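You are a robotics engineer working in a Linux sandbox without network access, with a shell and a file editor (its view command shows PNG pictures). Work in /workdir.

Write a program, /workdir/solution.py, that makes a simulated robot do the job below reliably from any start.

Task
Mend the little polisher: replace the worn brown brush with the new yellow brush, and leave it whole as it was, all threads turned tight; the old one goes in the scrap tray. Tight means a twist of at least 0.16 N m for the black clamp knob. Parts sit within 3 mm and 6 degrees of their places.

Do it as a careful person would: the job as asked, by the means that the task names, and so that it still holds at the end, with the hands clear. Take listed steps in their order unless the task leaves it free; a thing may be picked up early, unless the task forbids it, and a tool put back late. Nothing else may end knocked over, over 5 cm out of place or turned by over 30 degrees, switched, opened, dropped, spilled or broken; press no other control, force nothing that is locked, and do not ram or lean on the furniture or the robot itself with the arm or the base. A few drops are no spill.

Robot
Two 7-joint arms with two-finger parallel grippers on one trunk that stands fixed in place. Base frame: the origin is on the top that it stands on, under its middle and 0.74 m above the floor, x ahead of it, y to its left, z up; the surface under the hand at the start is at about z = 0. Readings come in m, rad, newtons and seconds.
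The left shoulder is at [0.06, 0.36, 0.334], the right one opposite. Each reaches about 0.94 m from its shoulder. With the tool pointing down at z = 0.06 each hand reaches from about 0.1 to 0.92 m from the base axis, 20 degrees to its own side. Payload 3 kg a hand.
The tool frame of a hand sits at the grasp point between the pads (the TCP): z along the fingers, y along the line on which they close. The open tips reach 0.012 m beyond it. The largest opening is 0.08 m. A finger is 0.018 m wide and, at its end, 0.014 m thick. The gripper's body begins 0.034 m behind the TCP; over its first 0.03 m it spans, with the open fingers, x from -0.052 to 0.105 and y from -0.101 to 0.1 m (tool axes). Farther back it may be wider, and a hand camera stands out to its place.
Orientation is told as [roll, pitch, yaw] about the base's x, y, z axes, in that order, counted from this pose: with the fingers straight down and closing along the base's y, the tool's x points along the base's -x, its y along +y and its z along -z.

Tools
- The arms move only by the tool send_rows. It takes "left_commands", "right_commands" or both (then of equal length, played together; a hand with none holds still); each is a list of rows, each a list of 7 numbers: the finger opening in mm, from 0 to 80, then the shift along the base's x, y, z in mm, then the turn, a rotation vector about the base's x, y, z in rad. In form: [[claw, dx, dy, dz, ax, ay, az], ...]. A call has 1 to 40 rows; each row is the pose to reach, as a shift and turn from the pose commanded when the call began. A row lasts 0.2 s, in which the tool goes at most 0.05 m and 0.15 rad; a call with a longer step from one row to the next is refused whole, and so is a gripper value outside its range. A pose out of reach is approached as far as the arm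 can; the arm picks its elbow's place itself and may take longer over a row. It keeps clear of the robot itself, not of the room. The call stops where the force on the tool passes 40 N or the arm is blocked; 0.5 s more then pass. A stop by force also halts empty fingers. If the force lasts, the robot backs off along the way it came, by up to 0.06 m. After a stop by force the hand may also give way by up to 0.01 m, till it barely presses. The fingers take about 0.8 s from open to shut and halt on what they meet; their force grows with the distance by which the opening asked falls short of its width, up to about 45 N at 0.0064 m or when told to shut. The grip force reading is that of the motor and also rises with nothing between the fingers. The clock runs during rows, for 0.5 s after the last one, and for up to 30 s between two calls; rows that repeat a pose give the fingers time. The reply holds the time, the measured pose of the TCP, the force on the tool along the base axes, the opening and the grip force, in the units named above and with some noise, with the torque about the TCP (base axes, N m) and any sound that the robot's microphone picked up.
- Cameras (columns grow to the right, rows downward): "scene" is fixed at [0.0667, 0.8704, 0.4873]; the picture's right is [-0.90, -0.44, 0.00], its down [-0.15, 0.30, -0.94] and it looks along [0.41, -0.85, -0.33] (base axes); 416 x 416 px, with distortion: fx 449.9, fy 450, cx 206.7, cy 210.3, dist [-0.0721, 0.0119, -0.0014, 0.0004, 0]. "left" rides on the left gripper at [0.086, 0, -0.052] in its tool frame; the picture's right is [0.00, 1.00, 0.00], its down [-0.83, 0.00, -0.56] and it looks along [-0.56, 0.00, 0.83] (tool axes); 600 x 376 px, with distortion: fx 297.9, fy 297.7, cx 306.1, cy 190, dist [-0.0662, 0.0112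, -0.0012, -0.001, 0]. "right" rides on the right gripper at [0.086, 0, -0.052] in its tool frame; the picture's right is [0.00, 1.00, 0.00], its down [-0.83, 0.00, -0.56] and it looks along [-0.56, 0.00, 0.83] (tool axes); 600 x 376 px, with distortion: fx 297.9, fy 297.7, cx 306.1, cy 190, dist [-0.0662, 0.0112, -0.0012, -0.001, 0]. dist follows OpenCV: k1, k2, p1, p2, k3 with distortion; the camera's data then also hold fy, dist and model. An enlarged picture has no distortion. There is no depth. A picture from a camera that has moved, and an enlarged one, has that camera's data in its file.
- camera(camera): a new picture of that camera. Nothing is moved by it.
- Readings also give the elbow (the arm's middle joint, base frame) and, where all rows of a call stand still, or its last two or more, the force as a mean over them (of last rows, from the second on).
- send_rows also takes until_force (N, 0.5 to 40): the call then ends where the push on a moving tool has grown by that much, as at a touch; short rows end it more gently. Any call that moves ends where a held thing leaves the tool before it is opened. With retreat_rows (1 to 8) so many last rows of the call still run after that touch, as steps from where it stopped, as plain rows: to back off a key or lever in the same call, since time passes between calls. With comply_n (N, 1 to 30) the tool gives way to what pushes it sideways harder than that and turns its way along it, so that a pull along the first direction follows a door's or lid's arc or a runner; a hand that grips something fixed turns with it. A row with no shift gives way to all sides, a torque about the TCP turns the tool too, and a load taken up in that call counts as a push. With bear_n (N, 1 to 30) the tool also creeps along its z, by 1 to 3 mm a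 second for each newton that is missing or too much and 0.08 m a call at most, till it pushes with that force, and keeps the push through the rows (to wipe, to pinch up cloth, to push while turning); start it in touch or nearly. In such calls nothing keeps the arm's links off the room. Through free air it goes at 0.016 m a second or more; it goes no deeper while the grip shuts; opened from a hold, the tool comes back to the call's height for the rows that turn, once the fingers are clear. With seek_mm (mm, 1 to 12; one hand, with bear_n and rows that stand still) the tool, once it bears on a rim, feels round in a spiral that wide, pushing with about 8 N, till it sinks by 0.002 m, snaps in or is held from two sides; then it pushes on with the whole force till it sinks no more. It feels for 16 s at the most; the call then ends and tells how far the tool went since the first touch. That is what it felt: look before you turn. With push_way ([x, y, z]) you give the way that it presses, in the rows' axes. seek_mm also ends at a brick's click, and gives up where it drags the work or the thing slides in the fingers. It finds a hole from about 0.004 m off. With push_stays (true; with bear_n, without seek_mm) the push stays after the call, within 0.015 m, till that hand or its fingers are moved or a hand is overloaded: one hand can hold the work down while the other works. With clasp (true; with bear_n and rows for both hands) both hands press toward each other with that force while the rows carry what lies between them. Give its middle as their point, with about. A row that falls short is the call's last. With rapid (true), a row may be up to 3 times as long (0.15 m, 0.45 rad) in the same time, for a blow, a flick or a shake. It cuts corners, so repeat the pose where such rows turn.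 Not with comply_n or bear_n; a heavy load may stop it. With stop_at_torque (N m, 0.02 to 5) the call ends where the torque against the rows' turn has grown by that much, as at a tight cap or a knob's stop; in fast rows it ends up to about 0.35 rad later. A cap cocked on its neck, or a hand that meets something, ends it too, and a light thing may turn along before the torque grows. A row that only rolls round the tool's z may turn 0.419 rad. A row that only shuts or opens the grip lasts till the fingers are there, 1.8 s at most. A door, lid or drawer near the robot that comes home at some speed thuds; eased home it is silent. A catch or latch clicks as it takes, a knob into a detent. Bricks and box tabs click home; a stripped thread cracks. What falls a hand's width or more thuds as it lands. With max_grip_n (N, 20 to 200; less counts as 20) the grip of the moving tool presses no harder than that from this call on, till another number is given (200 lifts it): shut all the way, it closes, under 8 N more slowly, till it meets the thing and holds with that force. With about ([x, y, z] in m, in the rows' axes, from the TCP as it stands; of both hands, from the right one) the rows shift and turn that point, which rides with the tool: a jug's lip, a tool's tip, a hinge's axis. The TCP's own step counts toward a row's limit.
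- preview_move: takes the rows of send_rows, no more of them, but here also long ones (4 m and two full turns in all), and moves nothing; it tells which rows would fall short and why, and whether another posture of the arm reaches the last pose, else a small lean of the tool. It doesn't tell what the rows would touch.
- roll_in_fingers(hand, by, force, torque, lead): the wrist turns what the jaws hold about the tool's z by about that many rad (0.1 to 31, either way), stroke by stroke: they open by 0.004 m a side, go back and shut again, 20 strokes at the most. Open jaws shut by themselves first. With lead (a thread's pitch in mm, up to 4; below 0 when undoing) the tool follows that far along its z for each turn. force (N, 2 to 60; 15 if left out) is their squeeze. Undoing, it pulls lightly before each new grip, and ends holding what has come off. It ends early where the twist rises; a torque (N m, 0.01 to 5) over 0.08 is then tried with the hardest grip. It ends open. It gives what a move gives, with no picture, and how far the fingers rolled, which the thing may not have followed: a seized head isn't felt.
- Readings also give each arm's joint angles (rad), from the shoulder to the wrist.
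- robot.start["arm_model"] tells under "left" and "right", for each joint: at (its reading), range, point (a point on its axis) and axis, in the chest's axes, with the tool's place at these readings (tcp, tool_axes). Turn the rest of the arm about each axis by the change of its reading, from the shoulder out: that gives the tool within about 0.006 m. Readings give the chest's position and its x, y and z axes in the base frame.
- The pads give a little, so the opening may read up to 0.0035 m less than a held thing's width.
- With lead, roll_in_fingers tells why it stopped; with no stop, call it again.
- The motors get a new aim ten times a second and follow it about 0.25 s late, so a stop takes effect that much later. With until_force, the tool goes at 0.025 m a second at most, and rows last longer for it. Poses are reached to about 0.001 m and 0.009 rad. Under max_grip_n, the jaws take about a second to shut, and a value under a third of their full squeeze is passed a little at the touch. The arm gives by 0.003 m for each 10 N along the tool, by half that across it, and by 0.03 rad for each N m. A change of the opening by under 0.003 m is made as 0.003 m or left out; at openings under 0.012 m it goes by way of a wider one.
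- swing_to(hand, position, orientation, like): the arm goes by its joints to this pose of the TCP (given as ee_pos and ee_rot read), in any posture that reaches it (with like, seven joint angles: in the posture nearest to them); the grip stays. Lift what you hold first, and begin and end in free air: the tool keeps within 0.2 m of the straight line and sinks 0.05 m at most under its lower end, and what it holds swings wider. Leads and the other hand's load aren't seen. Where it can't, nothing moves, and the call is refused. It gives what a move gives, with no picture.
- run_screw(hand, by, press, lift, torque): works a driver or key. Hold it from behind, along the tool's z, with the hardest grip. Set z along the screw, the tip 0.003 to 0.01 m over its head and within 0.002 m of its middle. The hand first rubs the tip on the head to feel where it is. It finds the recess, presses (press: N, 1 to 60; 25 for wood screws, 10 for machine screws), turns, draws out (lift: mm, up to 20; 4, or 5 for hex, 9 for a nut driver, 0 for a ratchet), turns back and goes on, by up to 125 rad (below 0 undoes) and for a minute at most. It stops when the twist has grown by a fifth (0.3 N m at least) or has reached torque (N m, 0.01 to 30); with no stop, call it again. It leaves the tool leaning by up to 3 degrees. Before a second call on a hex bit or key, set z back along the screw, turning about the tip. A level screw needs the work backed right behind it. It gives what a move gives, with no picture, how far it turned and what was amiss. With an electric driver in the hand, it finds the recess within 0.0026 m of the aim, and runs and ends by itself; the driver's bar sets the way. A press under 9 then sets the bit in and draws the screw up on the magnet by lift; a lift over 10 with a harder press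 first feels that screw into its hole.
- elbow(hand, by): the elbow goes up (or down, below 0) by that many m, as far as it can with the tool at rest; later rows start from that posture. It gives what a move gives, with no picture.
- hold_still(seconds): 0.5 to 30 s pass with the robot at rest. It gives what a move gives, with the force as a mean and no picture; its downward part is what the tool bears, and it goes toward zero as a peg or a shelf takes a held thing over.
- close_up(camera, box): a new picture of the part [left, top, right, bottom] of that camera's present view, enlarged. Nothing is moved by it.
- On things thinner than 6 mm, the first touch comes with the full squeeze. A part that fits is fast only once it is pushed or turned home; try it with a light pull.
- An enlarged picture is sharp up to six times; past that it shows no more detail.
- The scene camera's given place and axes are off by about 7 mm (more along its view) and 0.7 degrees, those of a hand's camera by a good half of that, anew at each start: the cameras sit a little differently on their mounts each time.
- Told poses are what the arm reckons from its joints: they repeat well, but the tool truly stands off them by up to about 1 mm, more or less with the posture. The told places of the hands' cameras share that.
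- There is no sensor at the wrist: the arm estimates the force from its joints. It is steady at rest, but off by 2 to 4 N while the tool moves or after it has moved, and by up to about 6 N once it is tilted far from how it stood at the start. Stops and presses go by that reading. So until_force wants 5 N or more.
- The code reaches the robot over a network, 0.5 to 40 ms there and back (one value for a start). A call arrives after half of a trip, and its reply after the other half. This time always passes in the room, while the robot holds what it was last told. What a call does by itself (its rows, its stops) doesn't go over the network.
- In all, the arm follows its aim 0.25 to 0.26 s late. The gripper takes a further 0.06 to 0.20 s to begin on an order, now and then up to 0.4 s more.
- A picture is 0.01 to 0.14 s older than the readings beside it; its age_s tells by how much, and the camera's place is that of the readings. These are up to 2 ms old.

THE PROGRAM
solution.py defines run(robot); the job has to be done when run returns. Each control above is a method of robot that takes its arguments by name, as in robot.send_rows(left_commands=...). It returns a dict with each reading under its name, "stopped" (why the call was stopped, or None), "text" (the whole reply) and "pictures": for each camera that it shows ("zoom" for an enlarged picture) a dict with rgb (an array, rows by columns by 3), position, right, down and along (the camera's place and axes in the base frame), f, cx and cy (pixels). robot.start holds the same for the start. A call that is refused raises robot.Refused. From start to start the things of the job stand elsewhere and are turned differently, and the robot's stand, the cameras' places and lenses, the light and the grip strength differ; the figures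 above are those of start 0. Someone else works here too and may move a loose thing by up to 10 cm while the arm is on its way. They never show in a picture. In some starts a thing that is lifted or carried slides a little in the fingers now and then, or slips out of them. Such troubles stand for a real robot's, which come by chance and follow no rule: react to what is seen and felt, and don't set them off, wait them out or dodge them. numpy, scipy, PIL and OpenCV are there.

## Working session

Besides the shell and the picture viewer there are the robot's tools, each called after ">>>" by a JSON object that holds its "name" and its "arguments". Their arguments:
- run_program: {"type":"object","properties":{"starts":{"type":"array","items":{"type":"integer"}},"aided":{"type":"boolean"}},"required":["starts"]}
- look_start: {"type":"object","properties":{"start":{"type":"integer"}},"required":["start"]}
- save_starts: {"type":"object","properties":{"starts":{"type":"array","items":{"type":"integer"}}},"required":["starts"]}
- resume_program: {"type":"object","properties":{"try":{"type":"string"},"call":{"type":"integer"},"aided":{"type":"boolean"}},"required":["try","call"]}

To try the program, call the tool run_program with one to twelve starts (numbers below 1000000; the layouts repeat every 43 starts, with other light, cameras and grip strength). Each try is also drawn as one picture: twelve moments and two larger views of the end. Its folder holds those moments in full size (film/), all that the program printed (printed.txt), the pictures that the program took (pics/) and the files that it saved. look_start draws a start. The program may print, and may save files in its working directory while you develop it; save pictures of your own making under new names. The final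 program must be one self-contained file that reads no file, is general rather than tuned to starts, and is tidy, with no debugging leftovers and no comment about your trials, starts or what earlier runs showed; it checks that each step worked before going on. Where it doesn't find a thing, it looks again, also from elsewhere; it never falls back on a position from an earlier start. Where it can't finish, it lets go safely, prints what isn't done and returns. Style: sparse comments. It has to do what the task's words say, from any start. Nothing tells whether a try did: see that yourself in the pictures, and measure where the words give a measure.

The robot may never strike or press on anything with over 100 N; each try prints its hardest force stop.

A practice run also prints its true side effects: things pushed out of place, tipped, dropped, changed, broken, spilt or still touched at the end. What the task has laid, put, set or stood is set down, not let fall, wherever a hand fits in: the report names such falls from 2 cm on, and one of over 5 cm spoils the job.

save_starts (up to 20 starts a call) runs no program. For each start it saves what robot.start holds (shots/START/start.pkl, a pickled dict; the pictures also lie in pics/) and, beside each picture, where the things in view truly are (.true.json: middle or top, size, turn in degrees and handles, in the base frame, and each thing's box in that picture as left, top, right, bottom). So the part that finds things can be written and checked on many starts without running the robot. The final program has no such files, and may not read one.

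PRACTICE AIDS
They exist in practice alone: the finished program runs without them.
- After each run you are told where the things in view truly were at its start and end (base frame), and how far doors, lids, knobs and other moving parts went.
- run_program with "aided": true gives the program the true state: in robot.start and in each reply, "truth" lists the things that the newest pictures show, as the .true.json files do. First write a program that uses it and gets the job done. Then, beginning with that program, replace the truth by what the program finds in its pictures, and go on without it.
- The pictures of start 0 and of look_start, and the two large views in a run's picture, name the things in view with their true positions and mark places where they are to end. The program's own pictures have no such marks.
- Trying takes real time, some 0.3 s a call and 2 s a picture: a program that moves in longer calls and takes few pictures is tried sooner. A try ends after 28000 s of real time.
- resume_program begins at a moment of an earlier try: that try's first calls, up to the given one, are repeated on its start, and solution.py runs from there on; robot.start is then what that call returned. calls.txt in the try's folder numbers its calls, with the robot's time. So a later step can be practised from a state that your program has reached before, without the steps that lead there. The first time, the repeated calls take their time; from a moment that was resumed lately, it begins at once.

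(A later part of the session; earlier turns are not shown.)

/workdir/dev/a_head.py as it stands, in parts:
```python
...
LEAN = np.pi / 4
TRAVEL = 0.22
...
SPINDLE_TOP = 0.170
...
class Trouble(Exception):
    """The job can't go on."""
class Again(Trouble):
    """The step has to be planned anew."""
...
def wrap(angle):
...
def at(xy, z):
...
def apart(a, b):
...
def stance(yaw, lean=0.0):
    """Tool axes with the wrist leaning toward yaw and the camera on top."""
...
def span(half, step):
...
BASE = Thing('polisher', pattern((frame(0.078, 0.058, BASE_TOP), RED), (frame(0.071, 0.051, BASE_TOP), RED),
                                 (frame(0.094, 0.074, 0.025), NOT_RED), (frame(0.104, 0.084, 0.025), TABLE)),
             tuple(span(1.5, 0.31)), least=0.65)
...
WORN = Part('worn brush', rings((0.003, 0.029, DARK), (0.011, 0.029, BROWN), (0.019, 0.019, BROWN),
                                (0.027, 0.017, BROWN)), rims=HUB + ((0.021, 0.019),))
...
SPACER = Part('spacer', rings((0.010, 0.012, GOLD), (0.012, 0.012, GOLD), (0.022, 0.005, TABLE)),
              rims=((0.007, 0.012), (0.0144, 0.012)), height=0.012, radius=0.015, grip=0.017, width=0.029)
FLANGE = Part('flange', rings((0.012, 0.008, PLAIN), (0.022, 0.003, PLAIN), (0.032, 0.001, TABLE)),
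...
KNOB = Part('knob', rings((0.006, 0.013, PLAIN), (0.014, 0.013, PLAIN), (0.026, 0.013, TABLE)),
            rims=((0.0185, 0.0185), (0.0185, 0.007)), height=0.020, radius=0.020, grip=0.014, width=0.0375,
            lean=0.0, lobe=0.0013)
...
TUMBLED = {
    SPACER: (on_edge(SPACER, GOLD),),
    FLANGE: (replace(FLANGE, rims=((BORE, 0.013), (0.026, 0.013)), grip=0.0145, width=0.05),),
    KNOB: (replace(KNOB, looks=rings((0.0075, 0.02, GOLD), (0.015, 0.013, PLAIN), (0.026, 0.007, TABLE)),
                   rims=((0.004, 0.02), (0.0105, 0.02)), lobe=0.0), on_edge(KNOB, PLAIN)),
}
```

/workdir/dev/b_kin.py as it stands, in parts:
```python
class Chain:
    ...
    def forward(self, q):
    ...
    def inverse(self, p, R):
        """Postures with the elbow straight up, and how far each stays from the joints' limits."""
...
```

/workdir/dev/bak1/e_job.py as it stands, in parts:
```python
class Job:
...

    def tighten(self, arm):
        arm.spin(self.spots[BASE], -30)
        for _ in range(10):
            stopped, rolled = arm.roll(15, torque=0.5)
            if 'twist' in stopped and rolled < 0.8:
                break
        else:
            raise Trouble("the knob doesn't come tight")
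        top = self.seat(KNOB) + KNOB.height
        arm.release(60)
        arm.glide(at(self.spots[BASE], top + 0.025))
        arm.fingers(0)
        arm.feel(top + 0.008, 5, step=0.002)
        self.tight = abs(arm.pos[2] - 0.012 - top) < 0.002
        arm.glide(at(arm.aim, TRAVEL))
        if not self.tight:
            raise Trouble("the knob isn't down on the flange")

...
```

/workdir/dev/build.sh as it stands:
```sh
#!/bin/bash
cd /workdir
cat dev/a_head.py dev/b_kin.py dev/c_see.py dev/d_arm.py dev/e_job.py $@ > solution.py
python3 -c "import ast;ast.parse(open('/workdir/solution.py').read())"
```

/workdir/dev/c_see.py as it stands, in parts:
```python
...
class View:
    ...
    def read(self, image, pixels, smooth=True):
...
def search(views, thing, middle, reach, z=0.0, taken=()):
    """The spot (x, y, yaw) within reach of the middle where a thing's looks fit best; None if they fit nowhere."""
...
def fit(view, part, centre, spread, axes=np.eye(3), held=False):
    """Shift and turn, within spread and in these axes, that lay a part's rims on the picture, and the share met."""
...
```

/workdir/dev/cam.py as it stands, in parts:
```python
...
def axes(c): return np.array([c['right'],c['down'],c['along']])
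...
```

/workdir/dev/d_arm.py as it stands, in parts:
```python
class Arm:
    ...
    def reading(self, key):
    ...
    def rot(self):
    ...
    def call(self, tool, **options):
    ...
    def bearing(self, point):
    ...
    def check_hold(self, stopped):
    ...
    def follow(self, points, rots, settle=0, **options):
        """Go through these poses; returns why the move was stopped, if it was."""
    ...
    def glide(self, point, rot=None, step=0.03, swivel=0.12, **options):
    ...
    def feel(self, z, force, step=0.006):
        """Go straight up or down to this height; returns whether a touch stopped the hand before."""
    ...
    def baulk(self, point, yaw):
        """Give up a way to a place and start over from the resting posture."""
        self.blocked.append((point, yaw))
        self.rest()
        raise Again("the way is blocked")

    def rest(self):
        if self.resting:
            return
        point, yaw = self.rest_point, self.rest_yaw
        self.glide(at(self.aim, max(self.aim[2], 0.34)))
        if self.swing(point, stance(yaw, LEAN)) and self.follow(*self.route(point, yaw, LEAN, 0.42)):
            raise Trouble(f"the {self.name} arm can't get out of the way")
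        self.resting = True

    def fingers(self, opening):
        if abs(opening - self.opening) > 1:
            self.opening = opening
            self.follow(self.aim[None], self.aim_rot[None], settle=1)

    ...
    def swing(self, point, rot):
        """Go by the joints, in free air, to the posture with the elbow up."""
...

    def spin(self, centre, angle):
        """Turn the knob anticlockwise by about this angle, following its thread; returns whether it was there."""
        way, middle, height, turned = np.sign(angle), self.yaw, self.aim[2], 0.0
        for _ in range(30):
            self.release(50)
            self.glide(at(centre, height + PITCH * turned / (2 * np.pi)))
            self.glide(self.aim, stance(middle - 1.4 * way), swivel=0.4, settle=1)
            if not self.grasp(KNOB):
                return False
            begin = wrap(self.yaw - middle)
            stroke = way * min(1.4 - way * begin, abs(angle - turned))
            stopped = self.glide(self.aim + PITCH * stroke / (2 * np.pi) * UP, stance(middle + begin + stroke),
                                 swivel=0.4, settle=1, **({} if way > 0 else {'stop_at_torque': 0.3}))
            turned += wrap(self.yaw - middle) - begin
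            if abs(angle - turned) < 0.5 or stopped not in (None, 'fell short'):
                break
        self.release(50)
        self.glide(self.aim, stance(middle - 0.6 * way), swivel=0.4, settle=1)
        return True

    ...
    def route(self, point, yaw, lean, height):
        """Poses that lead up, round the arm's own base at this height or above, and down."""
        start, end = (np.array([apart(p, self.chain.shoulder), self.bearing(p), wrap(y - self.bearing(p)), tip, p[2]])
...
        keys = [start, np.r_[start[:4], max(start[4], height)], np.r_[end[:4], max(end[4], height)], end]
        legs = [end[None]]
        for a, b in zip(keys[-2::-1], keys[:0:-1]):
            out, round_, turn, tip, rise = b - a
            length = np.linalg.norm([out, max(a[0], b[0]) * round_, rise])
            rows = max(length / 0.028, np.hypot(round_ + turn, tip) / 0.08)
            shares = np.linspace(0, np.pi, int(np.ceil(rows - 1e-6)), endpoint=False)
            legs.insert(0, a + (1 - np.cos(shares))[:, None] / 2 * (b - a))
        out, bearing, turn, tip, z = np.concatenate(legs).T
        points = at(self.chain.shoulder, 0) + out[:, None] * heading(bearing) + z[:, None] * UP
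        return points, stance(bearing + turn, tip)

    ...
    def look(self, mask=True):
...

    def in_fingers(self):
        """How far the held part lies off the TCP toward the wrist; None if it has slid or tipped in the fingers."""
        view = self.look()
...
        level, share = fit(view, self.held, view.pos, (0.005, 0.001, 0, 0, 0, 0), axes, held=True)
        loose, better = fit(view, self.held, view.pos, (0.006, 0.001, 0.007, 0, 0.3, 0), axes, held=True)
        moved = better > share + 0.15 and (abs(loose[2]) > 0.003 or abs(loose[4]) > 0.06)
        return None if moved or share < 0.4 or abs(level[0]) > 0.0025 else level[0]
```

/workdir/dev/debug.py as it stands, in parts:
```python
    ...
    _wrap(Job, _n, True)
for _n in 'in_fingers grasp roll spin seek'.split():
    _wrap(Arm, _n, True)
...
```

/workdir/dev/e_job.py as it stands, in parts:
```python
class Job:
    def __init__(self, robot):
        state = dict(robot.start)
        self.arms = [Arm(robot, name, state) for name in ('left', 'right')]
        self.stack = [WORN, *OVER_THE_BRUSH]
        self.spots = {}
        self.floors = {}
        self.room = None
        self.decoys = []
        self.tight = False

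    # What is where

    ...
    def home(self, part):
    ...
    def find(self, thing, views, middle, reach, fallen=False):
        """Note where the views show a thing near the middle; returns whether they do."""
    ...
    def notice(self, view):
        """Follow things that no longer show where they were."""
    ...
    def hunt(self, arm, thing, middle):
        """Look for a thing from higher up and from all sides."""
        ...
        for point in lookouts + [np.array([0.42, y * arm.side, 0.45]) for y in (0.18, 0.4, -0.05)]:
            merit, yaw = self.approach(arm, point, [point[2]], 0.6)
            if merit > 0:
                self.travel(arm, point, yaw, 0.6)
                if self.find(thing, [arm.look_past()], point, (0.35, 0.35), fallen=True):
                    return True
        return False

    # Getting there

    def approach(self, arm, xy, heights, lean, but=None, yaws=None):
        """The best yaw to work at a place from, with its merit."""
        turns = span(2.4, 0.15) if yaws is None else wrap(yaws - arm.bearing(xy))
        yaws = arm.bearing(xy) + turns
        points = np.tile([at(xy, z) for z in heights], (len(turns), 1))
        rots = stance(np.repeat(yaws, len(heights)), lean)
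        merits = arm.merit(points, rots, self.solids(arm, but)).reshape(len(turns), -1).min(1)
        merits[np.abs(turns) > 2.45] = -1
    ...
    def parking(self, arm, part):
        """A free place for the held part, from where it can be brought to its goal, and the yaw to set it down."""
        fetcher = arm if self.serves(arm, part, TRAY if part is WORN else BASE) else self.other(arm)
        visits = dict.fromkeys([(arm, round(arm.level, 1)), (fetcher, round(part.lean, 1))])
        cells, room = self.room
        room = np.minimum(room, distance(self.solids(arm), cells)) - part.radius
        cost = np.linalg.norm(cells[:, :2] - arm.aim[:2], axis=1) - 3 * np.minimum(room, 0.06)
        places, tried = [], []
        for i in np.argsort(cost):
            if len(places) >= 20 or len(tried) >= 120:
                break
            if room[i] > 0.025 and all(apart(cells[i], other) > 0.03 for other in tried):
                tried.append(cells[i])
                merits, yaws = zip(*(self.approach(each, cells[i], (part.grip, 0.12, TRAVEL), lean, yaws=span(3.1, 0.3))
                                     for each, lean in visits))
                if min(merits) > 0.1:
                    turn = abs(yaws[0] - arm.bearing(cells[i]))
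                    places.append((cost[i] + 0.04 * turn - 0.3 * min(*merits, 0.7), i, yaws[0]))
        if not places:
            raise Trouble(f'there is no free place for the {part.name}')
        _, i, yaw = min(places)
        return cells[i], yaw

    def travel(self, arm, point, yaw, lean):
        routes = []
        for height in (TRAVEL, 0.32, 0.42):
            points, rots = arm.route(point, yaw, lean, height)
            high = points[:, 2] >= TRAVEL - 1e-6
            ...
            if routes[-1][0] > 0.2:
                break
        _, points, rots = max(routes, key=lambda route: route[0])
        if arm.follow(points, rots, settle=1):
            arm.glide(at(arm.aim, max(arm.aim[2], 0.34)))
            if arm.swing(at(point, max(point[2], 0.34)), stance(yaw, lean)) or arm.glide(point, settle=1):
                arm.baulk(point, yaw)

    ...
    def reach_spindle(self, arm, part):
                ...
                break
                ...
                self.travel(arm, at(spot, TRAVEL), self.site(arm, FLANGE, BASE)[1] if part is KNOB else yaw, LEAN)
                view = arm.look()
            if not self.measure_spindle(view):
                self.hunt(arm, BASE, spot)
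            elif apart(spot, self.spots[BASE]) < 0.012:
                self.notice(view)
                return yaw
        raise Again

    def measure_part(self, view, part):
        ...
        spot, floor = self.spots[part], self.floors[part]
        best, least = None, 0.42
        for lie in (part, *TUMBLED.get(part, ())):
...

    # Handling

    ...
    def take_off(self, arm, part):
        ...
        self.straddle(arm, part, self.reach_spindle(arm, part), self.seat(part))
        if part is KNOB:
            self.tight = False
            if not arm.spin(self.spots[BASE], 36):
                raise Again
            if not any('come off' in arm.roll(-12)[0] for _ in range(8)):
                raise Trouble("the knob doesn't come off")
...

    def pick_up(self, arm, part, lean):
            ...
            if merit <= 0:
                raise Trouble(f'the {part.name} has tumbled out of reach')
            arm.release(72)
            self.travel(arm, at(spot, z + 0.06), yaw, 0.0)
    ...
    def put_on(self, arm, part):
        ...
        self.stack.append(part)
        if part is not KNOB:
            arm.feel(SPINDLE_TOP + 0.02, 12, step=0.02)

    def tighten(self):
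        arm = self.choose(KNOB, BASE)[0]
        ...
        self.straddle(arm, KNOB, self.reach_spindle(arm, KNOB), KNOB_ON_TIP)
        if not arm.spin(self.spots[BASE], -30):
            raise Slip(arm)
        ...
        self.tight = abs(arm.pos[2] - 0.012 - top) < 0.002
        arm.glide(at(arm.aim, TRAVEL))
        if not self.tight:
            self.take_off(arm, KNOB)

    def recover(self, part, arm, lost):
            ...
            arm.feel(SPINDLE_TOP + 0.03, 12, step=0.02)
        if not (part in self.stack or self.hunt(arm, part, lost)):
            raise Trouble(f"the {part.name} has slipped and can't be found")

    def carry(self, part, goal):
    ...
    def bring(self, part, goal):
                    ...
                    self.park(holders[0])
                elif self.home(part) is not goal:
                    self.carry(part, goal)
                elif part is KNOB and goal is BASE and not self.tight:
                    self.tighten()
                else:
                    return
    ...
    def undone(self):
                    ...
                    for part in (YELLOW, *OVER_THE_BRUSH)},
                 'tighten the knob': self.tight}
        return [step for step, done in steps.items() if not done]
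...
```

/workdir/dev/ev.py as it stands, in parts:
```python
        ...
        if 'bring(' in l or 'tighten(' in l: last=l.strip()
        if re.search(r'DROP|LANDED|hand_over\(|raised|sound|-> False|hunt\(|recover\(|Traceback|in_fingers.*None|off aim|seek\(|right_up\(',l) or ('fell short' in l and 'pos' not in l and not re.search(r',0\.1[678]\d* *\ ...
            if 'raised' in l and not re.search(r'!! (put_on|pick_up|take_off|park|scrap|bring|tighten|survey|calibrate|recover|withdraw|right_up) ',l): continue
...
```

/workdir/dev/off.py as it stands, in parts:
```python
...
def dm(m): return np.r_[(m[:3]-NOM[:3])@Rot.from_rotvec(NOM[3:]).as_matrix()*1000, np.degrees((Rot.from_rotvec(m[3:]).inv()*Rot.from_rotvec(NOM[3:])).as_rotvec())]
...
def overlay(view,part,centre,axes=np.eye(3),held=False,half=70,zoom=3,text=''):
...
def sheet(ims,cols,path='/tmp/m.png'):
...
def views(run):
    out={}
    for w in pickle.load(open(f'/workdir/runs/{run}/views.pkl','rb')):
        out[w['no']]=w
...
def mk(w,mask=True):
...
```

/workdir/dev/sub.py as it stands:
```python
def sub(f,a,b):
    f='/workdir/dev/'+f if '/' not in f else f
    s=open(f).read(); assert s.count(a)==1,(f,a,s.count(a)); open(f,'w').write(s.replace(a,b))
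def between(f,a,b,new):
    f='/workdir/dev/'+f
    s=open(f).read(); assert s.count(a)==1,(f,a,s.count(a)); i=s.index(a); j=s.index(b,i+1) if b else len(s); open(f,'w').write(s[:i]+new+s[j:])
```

```bash
cd /workdir && grep -B2 "in_fingers" runs/021_start107/log.txt | grep "fit(" | sed 's/  */ /g; s/,\[.*3)) / /; s/cpu.*//' | cut -c1-120| head -16; grep -h "fit(view[0-9]*,knob.*0.5300" runs/021*/log.txt runs/018*/log.txt | sed 's/.*,\([0-9.]*\)) cpu.*/\1/' | tr '\n' ' '; cat > /tmp/v.py <<'E'
exec(open('/workdir/dev/off.py').read())
V=views('021_start107'); ims=[]
H=[w for w in V.values() if w['held']=='spacer' and abs(w['pos'][2]-0.195)<0.002]
for w in (H[0],H[-1]):
    v=mk(w); axes=v.rot@stance(0,LEAN).T
    print(w['no'],w['truth']['brass spacer']['centre'],w['pos'].round(4).tolist(),dm(w['mount']))
    for sp in ((0.005,0.001,0,0,0,0),(0.006,0.001,0.007,0,0.3,0)):
        p,s=fit(v,SPACER,v.pos,sp,axes,True)
        ims.append(overlay(v,SPACER,v.pos+axes@p[:3],axes@Rot.from_rotvec(p[3:]).as_matrix(),True,half=60,zoom=3,text=f'{(p*1000).round(1)}\n{s:.2f}'))
w=V[88]; v=mk(w); c=np.array([0.3004,-0.0242,0.014]); p,s=fit(v,KNOB,c,(0.007,0.007,0,0,0,0.53))
ims.append(overlay(v,KNOB,c+p[:3],Rot.from_rotvec(p[3:]).as_matrix(),half=60,zoom=3))
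sheet(ims,3)
E
python3 /tmp/v.py
```

```text
 376.6 #207 fit(view33,yellow brush -> ([ 0.0011,-0.0001, 0. , 0. , 0. , 0. ],0.5575) 
 376.6 #207 fit(view33,yellow brush -> ([ 0.001 ,-0.0001, 0.0002, 0. ,-0.0104, 0. ],0.6207) 
 436.8 #240 fit(view41,spacer -> ([ 0.0004,-0.0001, 0. , 0. , 0. , 0. ],0.6518) 
 436.8 #240 fit(view41,spacer -> ([-0.0007,-0.0001, 0.0036, 0. ,-0.0145, 0. ],0.8468) 
 469.1 #262 fit(view47,spacer -> ([0. ,0.0001,0. ,0. ,0. ,0. ],0.6036) 
 469.1 #262 fit(view47,spacer -> ([-0.0011, 0. , 0.0035, 0. ,-0.0152, 0. ],0.8182) 
 501.6 #284 fit(view53,spacer -> ([ 0.0004,-0. , 0. , 0. , 0. , 0. ],0.6481) 
 501.6 #284 fit(view53,spacer -> ([-0.0007,-0.0001, 0.0033, 0. ,-0.0175, 0. ],0.8440) 
 534.0 #306 fit(view59,spacer -> ([ 0.0003,-0.0002, 0. , 0. , 0. , 0. ],0.5495) 
 534.0 #306 fit(view59,spacer -> ([-0.0007,-0.0002, 0.0034, 0. ,-0.0173, 0. ],0.8545) 
 566.4 #328 fit(view65,spacer -> ([ 0.0003,-0. , 0. , 0. , 0. , 0. ],0.5714) 
 566.4 #328 fit(view65,spacer -> ([-0.0007,-0.0001, 0.0031, 0. ,-0.0166, 0. ],0.7857) 
 599.6 #350 fit(view71,spacer -> ([ 0.0006,-0. , 0. , 0. , 0. , 0. ],0.7054) 
 599.6 #350 fit(view71,spacer -> ([-0.0004, 0. , 0.0027, 0. ,-0.0191, 0. ],0.8468) 
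 637.2 #370 fit(view76,black brush -> ([ 0.0002,-0.0001, 0. , 0. , 0. , 0. ],0.6429) 
 637.2 #370 fit(view76,black brush -> ([ 0.0002,-0.0001,-0.001 , 0. ,-0.0089, 0. ],0.7811) 
0.7465 0.6528 0.5676 0.7286 0.4167 0.7286 0.6479 0.7260 0.6429 41 [0.175, -0.079, 0.184] [0.175, -0.0789, 0.1945] [ 0.45  2.37 -5.06 -0.07 -0.03 -0.26]
71 [0.175, -0.079, 0.184] [0.1751, -0.0791, 0.1947] [ 0.45  2.37 -5.06 -0.07 -0.03 -0.26]
```

View /tmp/m.png

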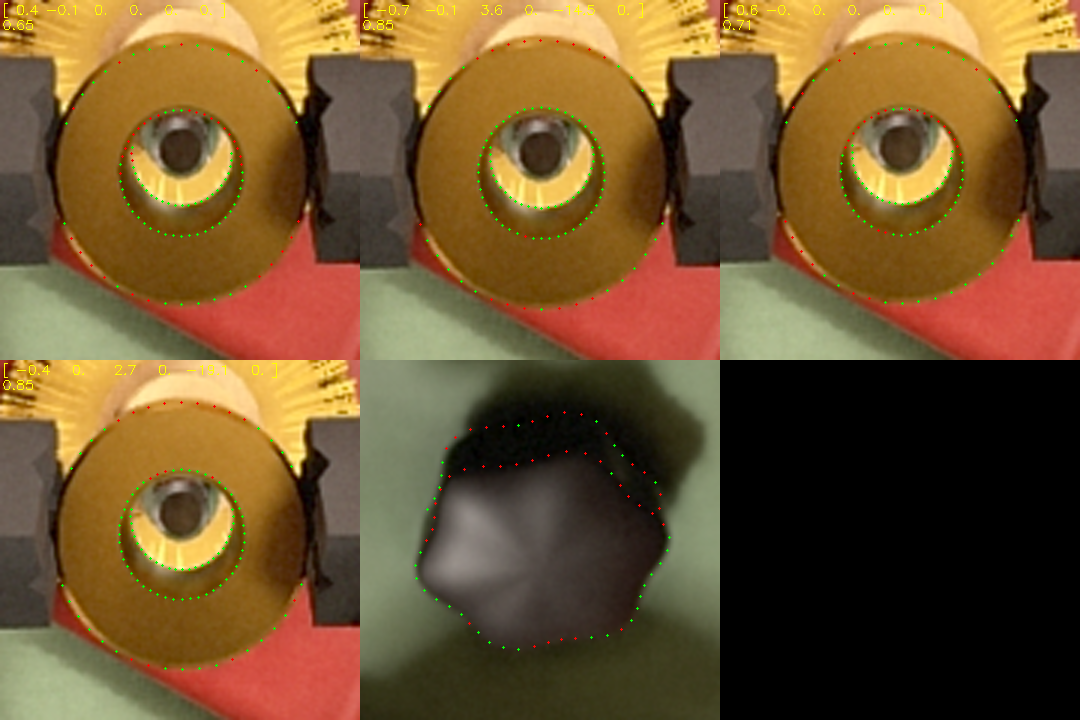

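```bash
cd /workdir && cat > /tmp/v.py <<'E'
exec(open('/workdir/dev/off.py').read())
import os
H=[];T=[]
for run in sorted(os.listdir('runs')):
    if run[:3] in('018','020','021') and os.path.exists(f'runs/{run}/views.pkl'):
        V=views(run)
        H+=[w for w in V.values() if w['held']=='spacer' and abs(w['pos'][2]-0.195)<0.002][:1]
        T+=[w for w in V.values() if not w['held'] and abs(w['pos'][2]-0.077)<0.002][:1]
for r in (((0.007,0.012),(0.0144,0.012)),((0.0071,0.012),(0.0147,0.012)),((0.0072,0.012),(0.015,0.0114)),((0.0071,0.012),(0.015,0.0114)),((0.0071,0.012),(0.0145,0.012))):
    P=replace(SPACER,rims=r); o=[]
    for w in H:
        v=mk(w); axes=v.rot@stance(0,LEAN).T
        p,s=fit(v,P,v.pos,(0.005,0.001,0,0,0,0),axes,True); q,t=fit(v,P,v.pos,(0.006,0.001,0.007,0,0.3,0),axes,True); o.append((p[0]*1e3,s,q[2]*1e3,t))
    o=np.array(o); s2=[fit(mk(w),P,at(w['pos'],0.017),(0.007,0.007,0,0,0,0))[1] for w in T]
    print(r,len(o),'mean',o.mean(0),'sd',o.std(0),'min share',o[:,1].min(),'table',np.mean(s2).round(2),np.min(s2).round(2))
E
python3 /tmp/v.py
```

```text
((0.007, 0.012), (0.0144, 0.012)) 10 mean [0.21 0.6  0.85 0.68] sd [0.42 0.06 2.09 0.13] min share 0.46226415094339623 table 0.6 0.5
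((0.0071, 0.012), (0.0147, 0.012)) 10 mean [ 0.16  0.54 -0.8   0.67] sd [0.42 0.1  2.12 0.12] min share 0.3853211009174312 table 0.76 0.56
((0.0072, 0.012), (0.015, 0.0114)) 10 mean [-0.01  0.57 -2.73  0.68] sd [0.41 0.13 2.31 0.14] min share 0.3113207547169811 table 0.85 0.72
((0.0071, 0.012), (0.015, 0.0114)) 10 mean [ 0.07  0.57 -2.14  0.66] sd [0.4  0.12 2.76 0.12] min share 0.3584905660377358 table 0.9 0.81
((0.0071, 0.012), (0.0145, 0.012)) 10 mean [ 0.19  0.58 -0.32  0.66] sd [0.43 0.07 1.7  0.11] min share 0.4528301886792453 table 0.62 0.49
```

```bash
cd /workdir && cat > /tmp/ed.py <<'E'
exec(open('/workdir/dev/sub.py').read())
sub('a_head.py',"rims=((0.007, 0.012), (0.0144, 0.012)), height","rims=((0.0071, 0.012), (0.0149, 0.0115)), height")
f='d_arm.py'
between(f,'    def in_fingers',None,'''    def in_fingers(self):
        """How far the held part lies off the TCP toward the wrist; None if it has tipped in the fingers."""
        view = self.look()
        axes = view.rot @ stance(0, self.level).T
        level, share = fit(view, self.held, view.pos, (0.005, 0.001, 0, 0, 0, 0), axes, held=True)
        loose, better = fit(view, self.held, view.pos, (0.006, 0.001, 0.007, 0, 0.3, 0), axes, held=True)
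        if better > max(share + 0.15, 0.5) and abs(loose[4]) > 0.08:
            return None
        return level[0] if share > 0.33 else 0.0


''')
between(f,"        start, end = (np.array([apart(p","        keys =",'''        start, end = (np.array([apart(p, self.chain.shoulder), self.bearing(p), wrap(y - self.bearing(p)), tip, p[2]])
                      for p, y, tip in ((self.aim, self.yaw, self.lean), (point, yaw, lean)))
        # The wrist may be wound by more than half a turn.
        wound = -self.chain.mirror * self.reading('joint angles')[6]
        start[2] = wound + wrap(start[2] - wound)
''')
sub(f,'''    def spin(self''','''    def raise_elbow(self):
        """Bring the elbow back up, where the plans expect it, if it has sunk."""
        posture = self.chain.inverse(self.aim[None], self.aim_rot[None])[0]
        sunk = self.chain.forward(posture)[2][0, 3, 2] - self.reading('elbow')[2]
        if sunk > 0.05:
            self.check_hold(self.call('elbow', hand=self.name, by=float(sunk))['stopped'])

    def spin(self''')
f='e_job.py'
sub(f,'''        _, points, rots = max(routes, key=lambda route: route[0])
''','''        _, points, rots = max(routes, key=lambda route: route[0])
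        arm.raise_elbow()
''')
between(f,'''        best, least = None, 0.42''','    # Handling','''        lies = (part, *TUMBLED.get(part, ()))
        fits = [(*fit(view, lie, at(spot, floor + lie.grip), (0.007, 0.007, 0, 0, 0, 0.53 if lie.lobe else 0)), lie)
                for lie in lies if lie.rims]
        params, share, lie = max(fits, key=lambda each: each[1])
        if share > 0.42:
            self.spots[part] = at(spot + params[:3], 0.0)
            return lie
        for lie in lies:
            seen = search([view], lie, spot, (0.015, 0.015), floor)
            if seen is not None:
                self.spots[part] = seen
                return lie
        return None

''')
sub(f,'''                raise Trouble(f'the {part.name} has tumbled out of reach')
''','''                arm.blocked += [(spot, yaw) for yaw in span(3.2, 0.7)]
                raise Again
''')
sub('d_arm.py','''raise Again("the way is blocked")''','raise Again')
sub('debug.py',"'in_fingers grasp","'baulk in_fingers grasp")
E
python3 /tmp/ed.py; dev/build.sh dev/debug.py; awk 'length>120{print FILENAME": "FNR": "length}' dev/[a-e]_*.py; sed -i 's/|off aim|/|/' dev/ev.py; python3 dev/ev.py 021 30 | grep -A40 "start3$" | grep -v "find(" | cut -c1-130 | sed -n 8,42p
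```

```text
448.4 #249 bring(black brush,polisher)
 463.4 #258 [send_rows right pos=[0.2251,0.2254,0.0638] F=[-2.3,-0.5,-0.8] w=0.0212 stop=stopped in row 4 (right hand): the held t
 463.4 #258 !! pick_up raised Slip <<run_path>.Arm object at 0x7fdf8f7d6350> line 556
 463.4 #258 recover(black brush,right,[0.2251,0.2254,0.0638])
 471.5 #260 hunt(right,black brush,[0.2251,0.2254,0.0638])
 478.2 #262 [fell short right at [0.2649,0.2269,0.2843] yaw 0.86 wanted [0.3251,0.2254,0.38 ] rot 2.68 q [ 0.731, 0.977, 0.857, 0.
 478.9 #263 [fell short right at [0.2649,0.2268,0.2843] yaw 0.86 wanted [0.2649,0.2269,0.34 ] rot 0.00 q [ 0.731, 0.977, 0.857, 0.
 491.4 #267 [fell short right at [0.2998,0.2271,0.3394] yaw 2.42 wanted [0.2256,0.226 ,0.22 ] rot 2.91 q [ 0.541, 0.897, 1.33 , 1.
619.9 #345  tighten()
 623.6 #346 [fell short left at [ 0.1421,-0.1655, 0.2202] yaw -0.69 wanted [ 0.1424,-0.1656, 0.22 ] rot 1.31 q [ 0.398, 0.38 , 1.0
 624.3 #347 [fell short left at [ 0.142 ,-0.1656, 0.2203] yaw -0.70 wanted [ 0.1421,-0.1655, 0.34 ] rot 0.00 q [ 0.398, 0.38 , 1.0
 631.8 #351 [fell short left at [ 0.1422,-0.1656, 0.2195] yaw -0.20 wanted [ 0.1424,-0.1655, 0.22 ] rot 1.30 q [ 1.285, 0.222,-0.0
 632.6 #352 [fell short left at [ 0.1423,-0.1656, 0.2196] yaw -0.20 wanted [ 0.1422,-0.1656, 0.34 ] rot 0.00 q [ 1.285, 0.222,-0.0
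15 events
== 021_start9
60.2 #39  bring(knob,None)
194.3 #123 bring(flange,None)
 208.5 #130 [send_rows left pos=[ 0.3316,-0.0231, 0.2203] F=[-1.8, 1.8,-0.3] w=0.0163 stop=stopped in row 5 (left hand): the held 
 208.5 #130 !! park raised Slip <<run_path>.Arm object at 0x7eff1029d010> line 556
 208.5 #130 recover(flange,left,[ 0.3316,-0.0231, 0.2203])
244.1 #151 bring(buffing wheel,None)
 260.3 #158 [send_rows left pos=[ 0.3302,-0.0212, 0.2121] F=[-1.2, 1.4, 0.5] w=0.0215 stop=stopped in row 7 (left hand): the held 
 260.3 #158 !! take_off raised Slip <<run_path>.Arm object at 0x7eff1029d010> line 556
 260.3 #158 recover(buffing wheel,left,[ 0.3302,-0.0212, 0.2121])
369.4 #209 bring(worn brush,scrap tray)
402.1 #225 bring(yellow brush,polisher)
484.1 #268 bring(black brush,polisher)
 495.4 #276 [send_rows right pos=[ 0.4488,-0.2763, 0.0636] F=[-1.2, 2.2,-1.4] w=0.0215 stop=stopped in row 4 (right hand): the hel
 495.4 #276 !! pick_up raised Slip <<run_path>.Arm object at 0x7eff1097a350> line 556
 495.4 #276 recover(black brush,right,[ 0.4488,-0.2763, 0.0636])
 503.5 #278 hunt(right,black brush,[ 0.4488,-0.2763, 0.0636])
```

```bash
cd /workdir && cat > /tmp/ed.py <<'E'
exec(open('/workdir/dev/sub.py').read())
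f='e_job.py'
sub(f,"        self.tight = False\n\n    # What","        self.tight = True\n\n    # What")
between(f,'''    def tighten(self):''','''        if not arm.spin(self.spots[BASE], -30)''','''    def tighten(self, arm):
        """Screw the knob down, and feel with shut fingers whether it has come down all the way."""
''')
sub(f,'''        arm.glide(at(arm.aim, TRAVEL))
        if not self.tight:
            self.take_off(arm, KNOB)
''','''        arm.glide(at(arm.aim, TRAVEL))
''')
sub(f,'''        if part is not KNOB:
            arm.feel(SPINDLE_TOP + 0.02, 12, step=0.02)
''','''        if part is KNOB:
            self.tighten(arm)
        else:
            arm.feel(SPINDLE_TOP + 0.02, 12, step=0.02)
''')
sub(f,'''                elif self.home(part) is not goal:
                    self.carry(part, goal)
                elif part is KNOB and goal is BASE and not self.tight:
                    self.tighten()
''','''                elif self.home(part) is not goal or part is KNOB and goal is BASE and not self.tight:
                    self.carry(part, goal)
''')
sub(f,"'tighten the knob': self.tight}","'tighten the knob': self.tight and WORN not in self.stack}")
sub(f,'''        if not (part in self.stack or self.hunt(arm, part, lost)):
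            raise Trouble(f"the {part.name} has slipped and can't be found")
''','''        if part not in self.stack:
            self.locate(arm, part, lost)
''')
sub(f,'''        view = arm.look()
        if not (self.find(part, [view], spot, (0.13, 0.13), fallen=True) or self.hunt(arm, part, spot)):
            raise Trouble(f"can't find the {part.name}")
        self.notice(view)
''','''        self.locate(arm, part, spot)
''')
sub(f,'''        view = arm.look()
        if not (self.find(part, [view], xy, (0.06, 0.06), fallen=True) or self.hunt(arm, part, xy)):
            raise Trouble(f"can't find the {part.name} after setting it down")
        self.notice(view)
''','''        self.locate(arm, part, xy)
''')
sub(f,'''    # Getting there
''','''    def locate(self, arm, part, middle):
        """Find a loose part from where the hand is, or else from elsewhere."""
        view = arm.look()
        if not (self.find(part, [view], middle, (0.13, 0.13), fallen=True) or self.hunt(arm, part, middle)):
            raise Trouble(f"can't find the {part.name}")
        self.notice(view)

    # Getting there
''')
sub(f,'''        cost = np.linalg.norm(cells[:, :2] - arm.aim[:2], axis=1) - 3 * np.minimum(room, 0.06)
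''','''        stretch = np.maximum(apart(cells.T, arm.chain.shoulder), 0.6)
        cost = apart(cells.T, arm.aim) + 2 * stretch - 3 * np.minimum(room, 0.06)
''')
sub('d_arm.py','''        if self.resting:
            return
        point, yaw = self.rest_point, self.rest_yaw
        self.glide(at(self.aim, max(self.aim[2], 0.34)))
        if self.swing(point, stance(yaw, LEAN)) and self.follow(*self.route(point, yaw, LEAN, 0.42)):
            raise Trouble(f"the {self.name} arm can't get out of the way")
        self.resting = True
''','''        point, yaw = self.rest_point, self.rest_yaw
        for _ in range(3):
            if self.resting:
                return
            self.glide(at(self.aim, max(self.aim[2], 0.34)))
            self.raise_elbow()
            self.resting = not (self.swing(point, stance(yaw, LEAN)) and self.follow(*self.route(point, yaw, LEAN, 0.42)))
        if not self.resting:
            raise Trouble(f"the {self.name} arm can't get out of the way")
''')
sub('d_arm.py','''            self.resting = not (self.swing(point, stance(yaw, LEAN)) and self.follow(*self.route(point, yaw, LEAN, 0.42)))
''','''            stopped = self.swing(point, stance(yaw, LEAN)) and self.follow(*self.route(point, yaw, LEAN, 0.42))
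            self.resting = not stopped
''')
E
python3 /tmp/ed.py; dev/build.sh dev/debug.py; awk 'length>120{print FILENAME": "FNR": "length}' dev/[a-e]_*.py
```

```text
(no output)
```

>>> {"name": "run_program", "arguments": {"starts": [101,107,108,109,110,112], "aided": true}}

```text
start 101: the program ran to its end; ended at 1293 s after 688 calls; force stops 0; side effects: sp scrap was pushed out of place; picture: runs/023_start101/film.png
truly, at the start (base frame, m): little polisher middle [0.332, 0.001, 0.085], turned -84.0 degrees; new yellow brush middle [0.112, -0.144, 0.015], turned 176.0 degrees; black shine brush middle [0.332, 0.001, 0.102], turned -84.0 degrees; cream buffing wheel middle [0.332, 0.001, 0.131], turned -84.0 degrees; steel flange middle [0.332, 0.001, 0.152], turned -84.0 degrees; black clamp knob middle [0.332, 0.001, 0.169], turned -84.0 degrees; worn brown brush middle [0.332, 0.001, 0.061], turned -84.0 degrees; scrap tray top [0.26, 0.235, 0.004], turned -90.0 degrees; polisher leaflet middle [0.575, 0.082, 0.133], turned -105.0 degrees; shoelace box middle [0.7, -0.48, 0.05], turned -97.0 degrees
truly, at the end (base frame, m): little polisher middle [0.332, 0.001, 0.085], turned -84.0 degrees; new yellow brush middle [0.112, -0.144, 0.015], turned 176.0 degrees; brass spacer middle [0.101, 0.101, 0.006], turned -163.0 degrees; black shine brush middle [0.45, -0.224, 0.015], turned 59.0 degrees; cream buffing wheel middle [0.275, -0.3, 0.015], turned 163.0 degrees; steel flange middle [0.325, -0.175, 0.007], turned 112.0 degrees; black clamp knob middle [0.175, 0.001, 0.01], turned -146.0 degrees; worn brown brush middle [0.4, 0.177, 0.015], turned -22.0 degrees; polisher leaflet middle [0.344, 0.496, 0.133],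 turned -126.0 degrees
Stopped: the worn brush can't be brought to its place. Not done: put the worn brush in the tray, fit the yellow brush, fit the spacer, fit the black brush, fit the buffing wheel, fit the flange, fit the knob, tighten the knob.
calls 688 pics 207 time 1293.3 cpu 45

start 107: the program ran to its end; ended at 722 s after 378 calls; force stops 0; side effects: none; picture: runs/023_start107/film.png
truly, at the start (base frame, m): little polisher middle [0.176, -0.078, 0.085], turned -68.0 degrees; new yellow brush middle [0.303, -0.303, 0.015], turned 81.0 degrees; black shine brush middle [0.176, -0.078, 0.102], turned -68.0 degrees; cream buffing wheel middle [0.176, -0.078, 0.131], turned -68.0 degrees; steel flange middle [0.176, -0.078, 0.152], turned -68.0 degrees; black clamp knob middle [0.176, -0.078, 0.169], turned -68.0 degrees; worn brown brush middle [0.176, -0.078, 0.061], turned -68.0 degrees; scrap tray top [0.26, 0.135, 0.004], turned -90.0 degrees; polisher leaflet middle [0.515, -0.224, 0.133], turned -80.0 degrees
truly, at the end (base frame, m): little polisher middle [0.176, -0.078, 0.085], turned -68.0 degrees; new yellow brush middle [0.176, -0.078, 0.061], turned 24.0 degrees; black shine brush middle [0.176, -0.078, 0.102], turned -60.0 degrees; cream buffing wheel middle [0.176, -0.078, 0.131], turned -62.0 degrees; steel flange middle [0.176, -0.078, 0.152], turned 0.0 degrees; black clamp knob middle [0.176, -0.078, 0.169], turned -125.0 degrees; worn brown brush middle [0.254, 0.134, 0.019], turned -93.0 degrees; scrap tray top [0.26, 0.135, 0.004], turned -90.0 degrees
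The polisher is mended.
calls 378 pics 57 time 721.8 cpu 14

start 108: the program ran to its end; ended at 738 s after 397 calls; force stops 0; side effects: none; picture: runs/023_start108/film.png
truly, at the start (base frame, m): little polisher middle [0.222, -0.203, 0.085], turned -140.0 degrees; new yellow brush middle [0.194, -0.482, 0.015], turned 140.0 degrees; black shine brush middle [0.222, -0.203, 0.102], turned -140.0 degrees; cream buffing wheel middle [0.222, -0.203, 0.131], turned -140.0 degrees; steel flange middle [0.222, -0.203, 0.152], turned -140.0 degrees; black clamp knob middle [0.222, -0.203, 0.169], turned -140.0 degrees; worn brown brush middle [0.222, -0.203, 0.061], turned -140.0 degrees; polisher leaflet middle [0.611, -0.216, 0.133], turned -80.0 degrees; scrap tray middle [0.26, 0.035, 0.011], turned -90.0 degrees
truly, at the end (base frame, m): little polisher middle [0.222, -0.203, 0.085], turned -141.0 degrees; new yellow brush middle [0.221, -0.203, 0.061], turned -134.0 degrees; black shine brush middle [0.222, -0.203, 0.102], turned -14.0 degrees; cream buffing wheel middle [0.222, -0.203, 0.131], turned -164.0 degrees; steel flange middle [0.222, -0.203, 0.152], turned 101.0 degrees; black clamp knob middle [0.222, -0.203, 0.169], turned 145.0 degrees
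The polisher is mended.
calls 397 pics 60 time 738.4 cpu 14

start 109: the program ran to its end; ended at 746 s after 379 calls; force stops 0; side effects: none; picture: runs/023_start109/film.png
truly, at the start (base frame, m): little polisher middle [0.262, -0.227, 0.085], turned -88.0 degrees; new yellow brush middle [0.364, -0.415, 0.015], turned 17.0 degrees; black shine brush middle [0.262, -0.227, 0.102], turned -88.0 degrees; cream buffing wheel middle [0.262, -0.227, 0.131], turned -88.0 degrees; steel flange middle [0.262, -0.227, 0.152], turned -88.0 degrees; black clamp knob middle [0.262, -0.227, 0.169], turned -88.0 degrees; worn brown brush middle [0.262, -0.227, 0.061], turned -88.0 degrees; scrap tray top [0.26, 0.035, 0.004], turned -90.0 degrees; polisher leaflet middle [0.615, -0.163, 0.133], turned -92.0 degrees
truly, at the end (base frame, m): little polisher middle [0.262, -0.227, 0.085], turned -89.0 degrees; new yellow brush middle [0.262, -0.227, 0.061], turned 86.0 degrees; black shine brush middle [0.262, -0.227, 0.102], turned 87.0 degrees; cream buffing wheel middle [0.262, -0.227, 0.131], turned -81.0 degrees; steel flange middle [0.262, -0.227, 0.152], turned 153.0 degrees; black clamp knob middle [0.262, -0.227, 0.169], turned -160.0 degrees
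The polisher is mended.
calls 379 pics 60 time 745.7 cpu 15

start 110: the program ran to its end; ended at 868 s after 458 calls; force stops 0; side effects: none; picture: runs/023_start110/film.png
truly, at the start (base frame, m): little polisher middle [0.312, -0.116, 0.085], turned -101.0 degrees; new yellow brush middle [0.225, -0.331, 0.015], turned 104.0 degrees; black shine brush middle [0.312, -0.116, 0.102], turned -101.0 degrees; cream buffing wheel middle [0.312, -0.116, 0.131], turned -101.0 degrees; steel flange middle [0.312, -0.116, 0.152], turned -101.0 degrees; black clamp knob middle [0.312, -0.116, 0.169], turned -101.0 degrees; worn brown brush middle [0.312, -0.116, 0.061], turned -101.0 degrees; scrap tray top [0.26, 0.135, 0.004], turned -90.0 degrees; polisher leaflet middle [0.562, -0.063, 0.133], turned -107.0 degrees; shoelace box middle [0.7, -0.58, 0.05], turned -97.0 degrees
truly, at the end (base frame, m): little polisher middle [0.312, -0.116, 0.085], turned -101.0 degrees; new yellow brush middle [0.311, -0.116, 0.061], turned 154.0 degrees; black shine brush middle [0.312, -0.116, 0.102], turned -103.0 degrees; cream buffing wheel middle [0.312, -0.116, 0.131], turned -105.0 degrees; steel flange middle [0.312, -0.116, 0.152], turned -108.0 degrees; black clamp knob middle [0.312, -0.116, 0.169], turned 99.0 degrees; worn brown brush middle [0.257, 0.137, 0.019], turned 25.0 degrees; scrap tray top [0.26, 0.135, 0.004], turned -90.0 degrees
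The polisher is mended.
calls 458 pics 65 time 867.8 cpu 17

start 112: the program ran to its end; ended at 682 s after 375 calls; force stops 0; side effects: none; picture: runs/023_start112/film.png
truly, at the start (base frame, m): little polisher middle [0.319, -0.042, 0.085], turned -90.0 degrees; new yellow brush middle [0.315, -0.321, 0.015], turned -3.0 degrees; black shine brush middle [0.319, -0.042, 0.102], turned -90.0 degrees; cream buffing wheel middle [0.319, -0.042, 0.131], turned -90.0 degrees; steel flange middle [0.319, -0.042, 0.152], turned -90.0 degrees; black clamp knob middle [0.319, -0.042, 0.169], turned -90.0 degrees; worn brown brush middle [0.319, -0.042, 0.061], turned -90.0 degrees; scrap tray top [0.21, 0.185, 0.004], turned -90.0 degrees; waterproofing spray can middle [0.66, 0.48, 0.095], turned -90.0 degrees; polisher leaflet middle [0.574, -0.09, 0.133], turned -99.0 degrees; leather grease tin middle [0.64, 0.37, 0.018], turned -60.0 degrees; shoelace box middle [0.65, -0.53, 0.05], turned -97.0 degrees
truly, at the end (base frame, m): little polisher middle [0.319, -0.042, 0.085], turned -90.0 degrees; new yellow brush middle [0.319, -0.042, 0.061], turned -35.0 degrees; black shine brush middle [0.319, -0.042, 0.102], turned -81.0 degrees; cream buffing wheel middle [0.319, -0.042, 0.131], turned -89.0 degrees; steel flange middle [0.319, -0.042, 0.152], turned -83.0 degrees; black clamp knob middle [0.319, -0.042, 0.169], turned -154.0 degrees
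The polisher is mended.
calls 375 pics 57 time 681.6 cpu 14
```

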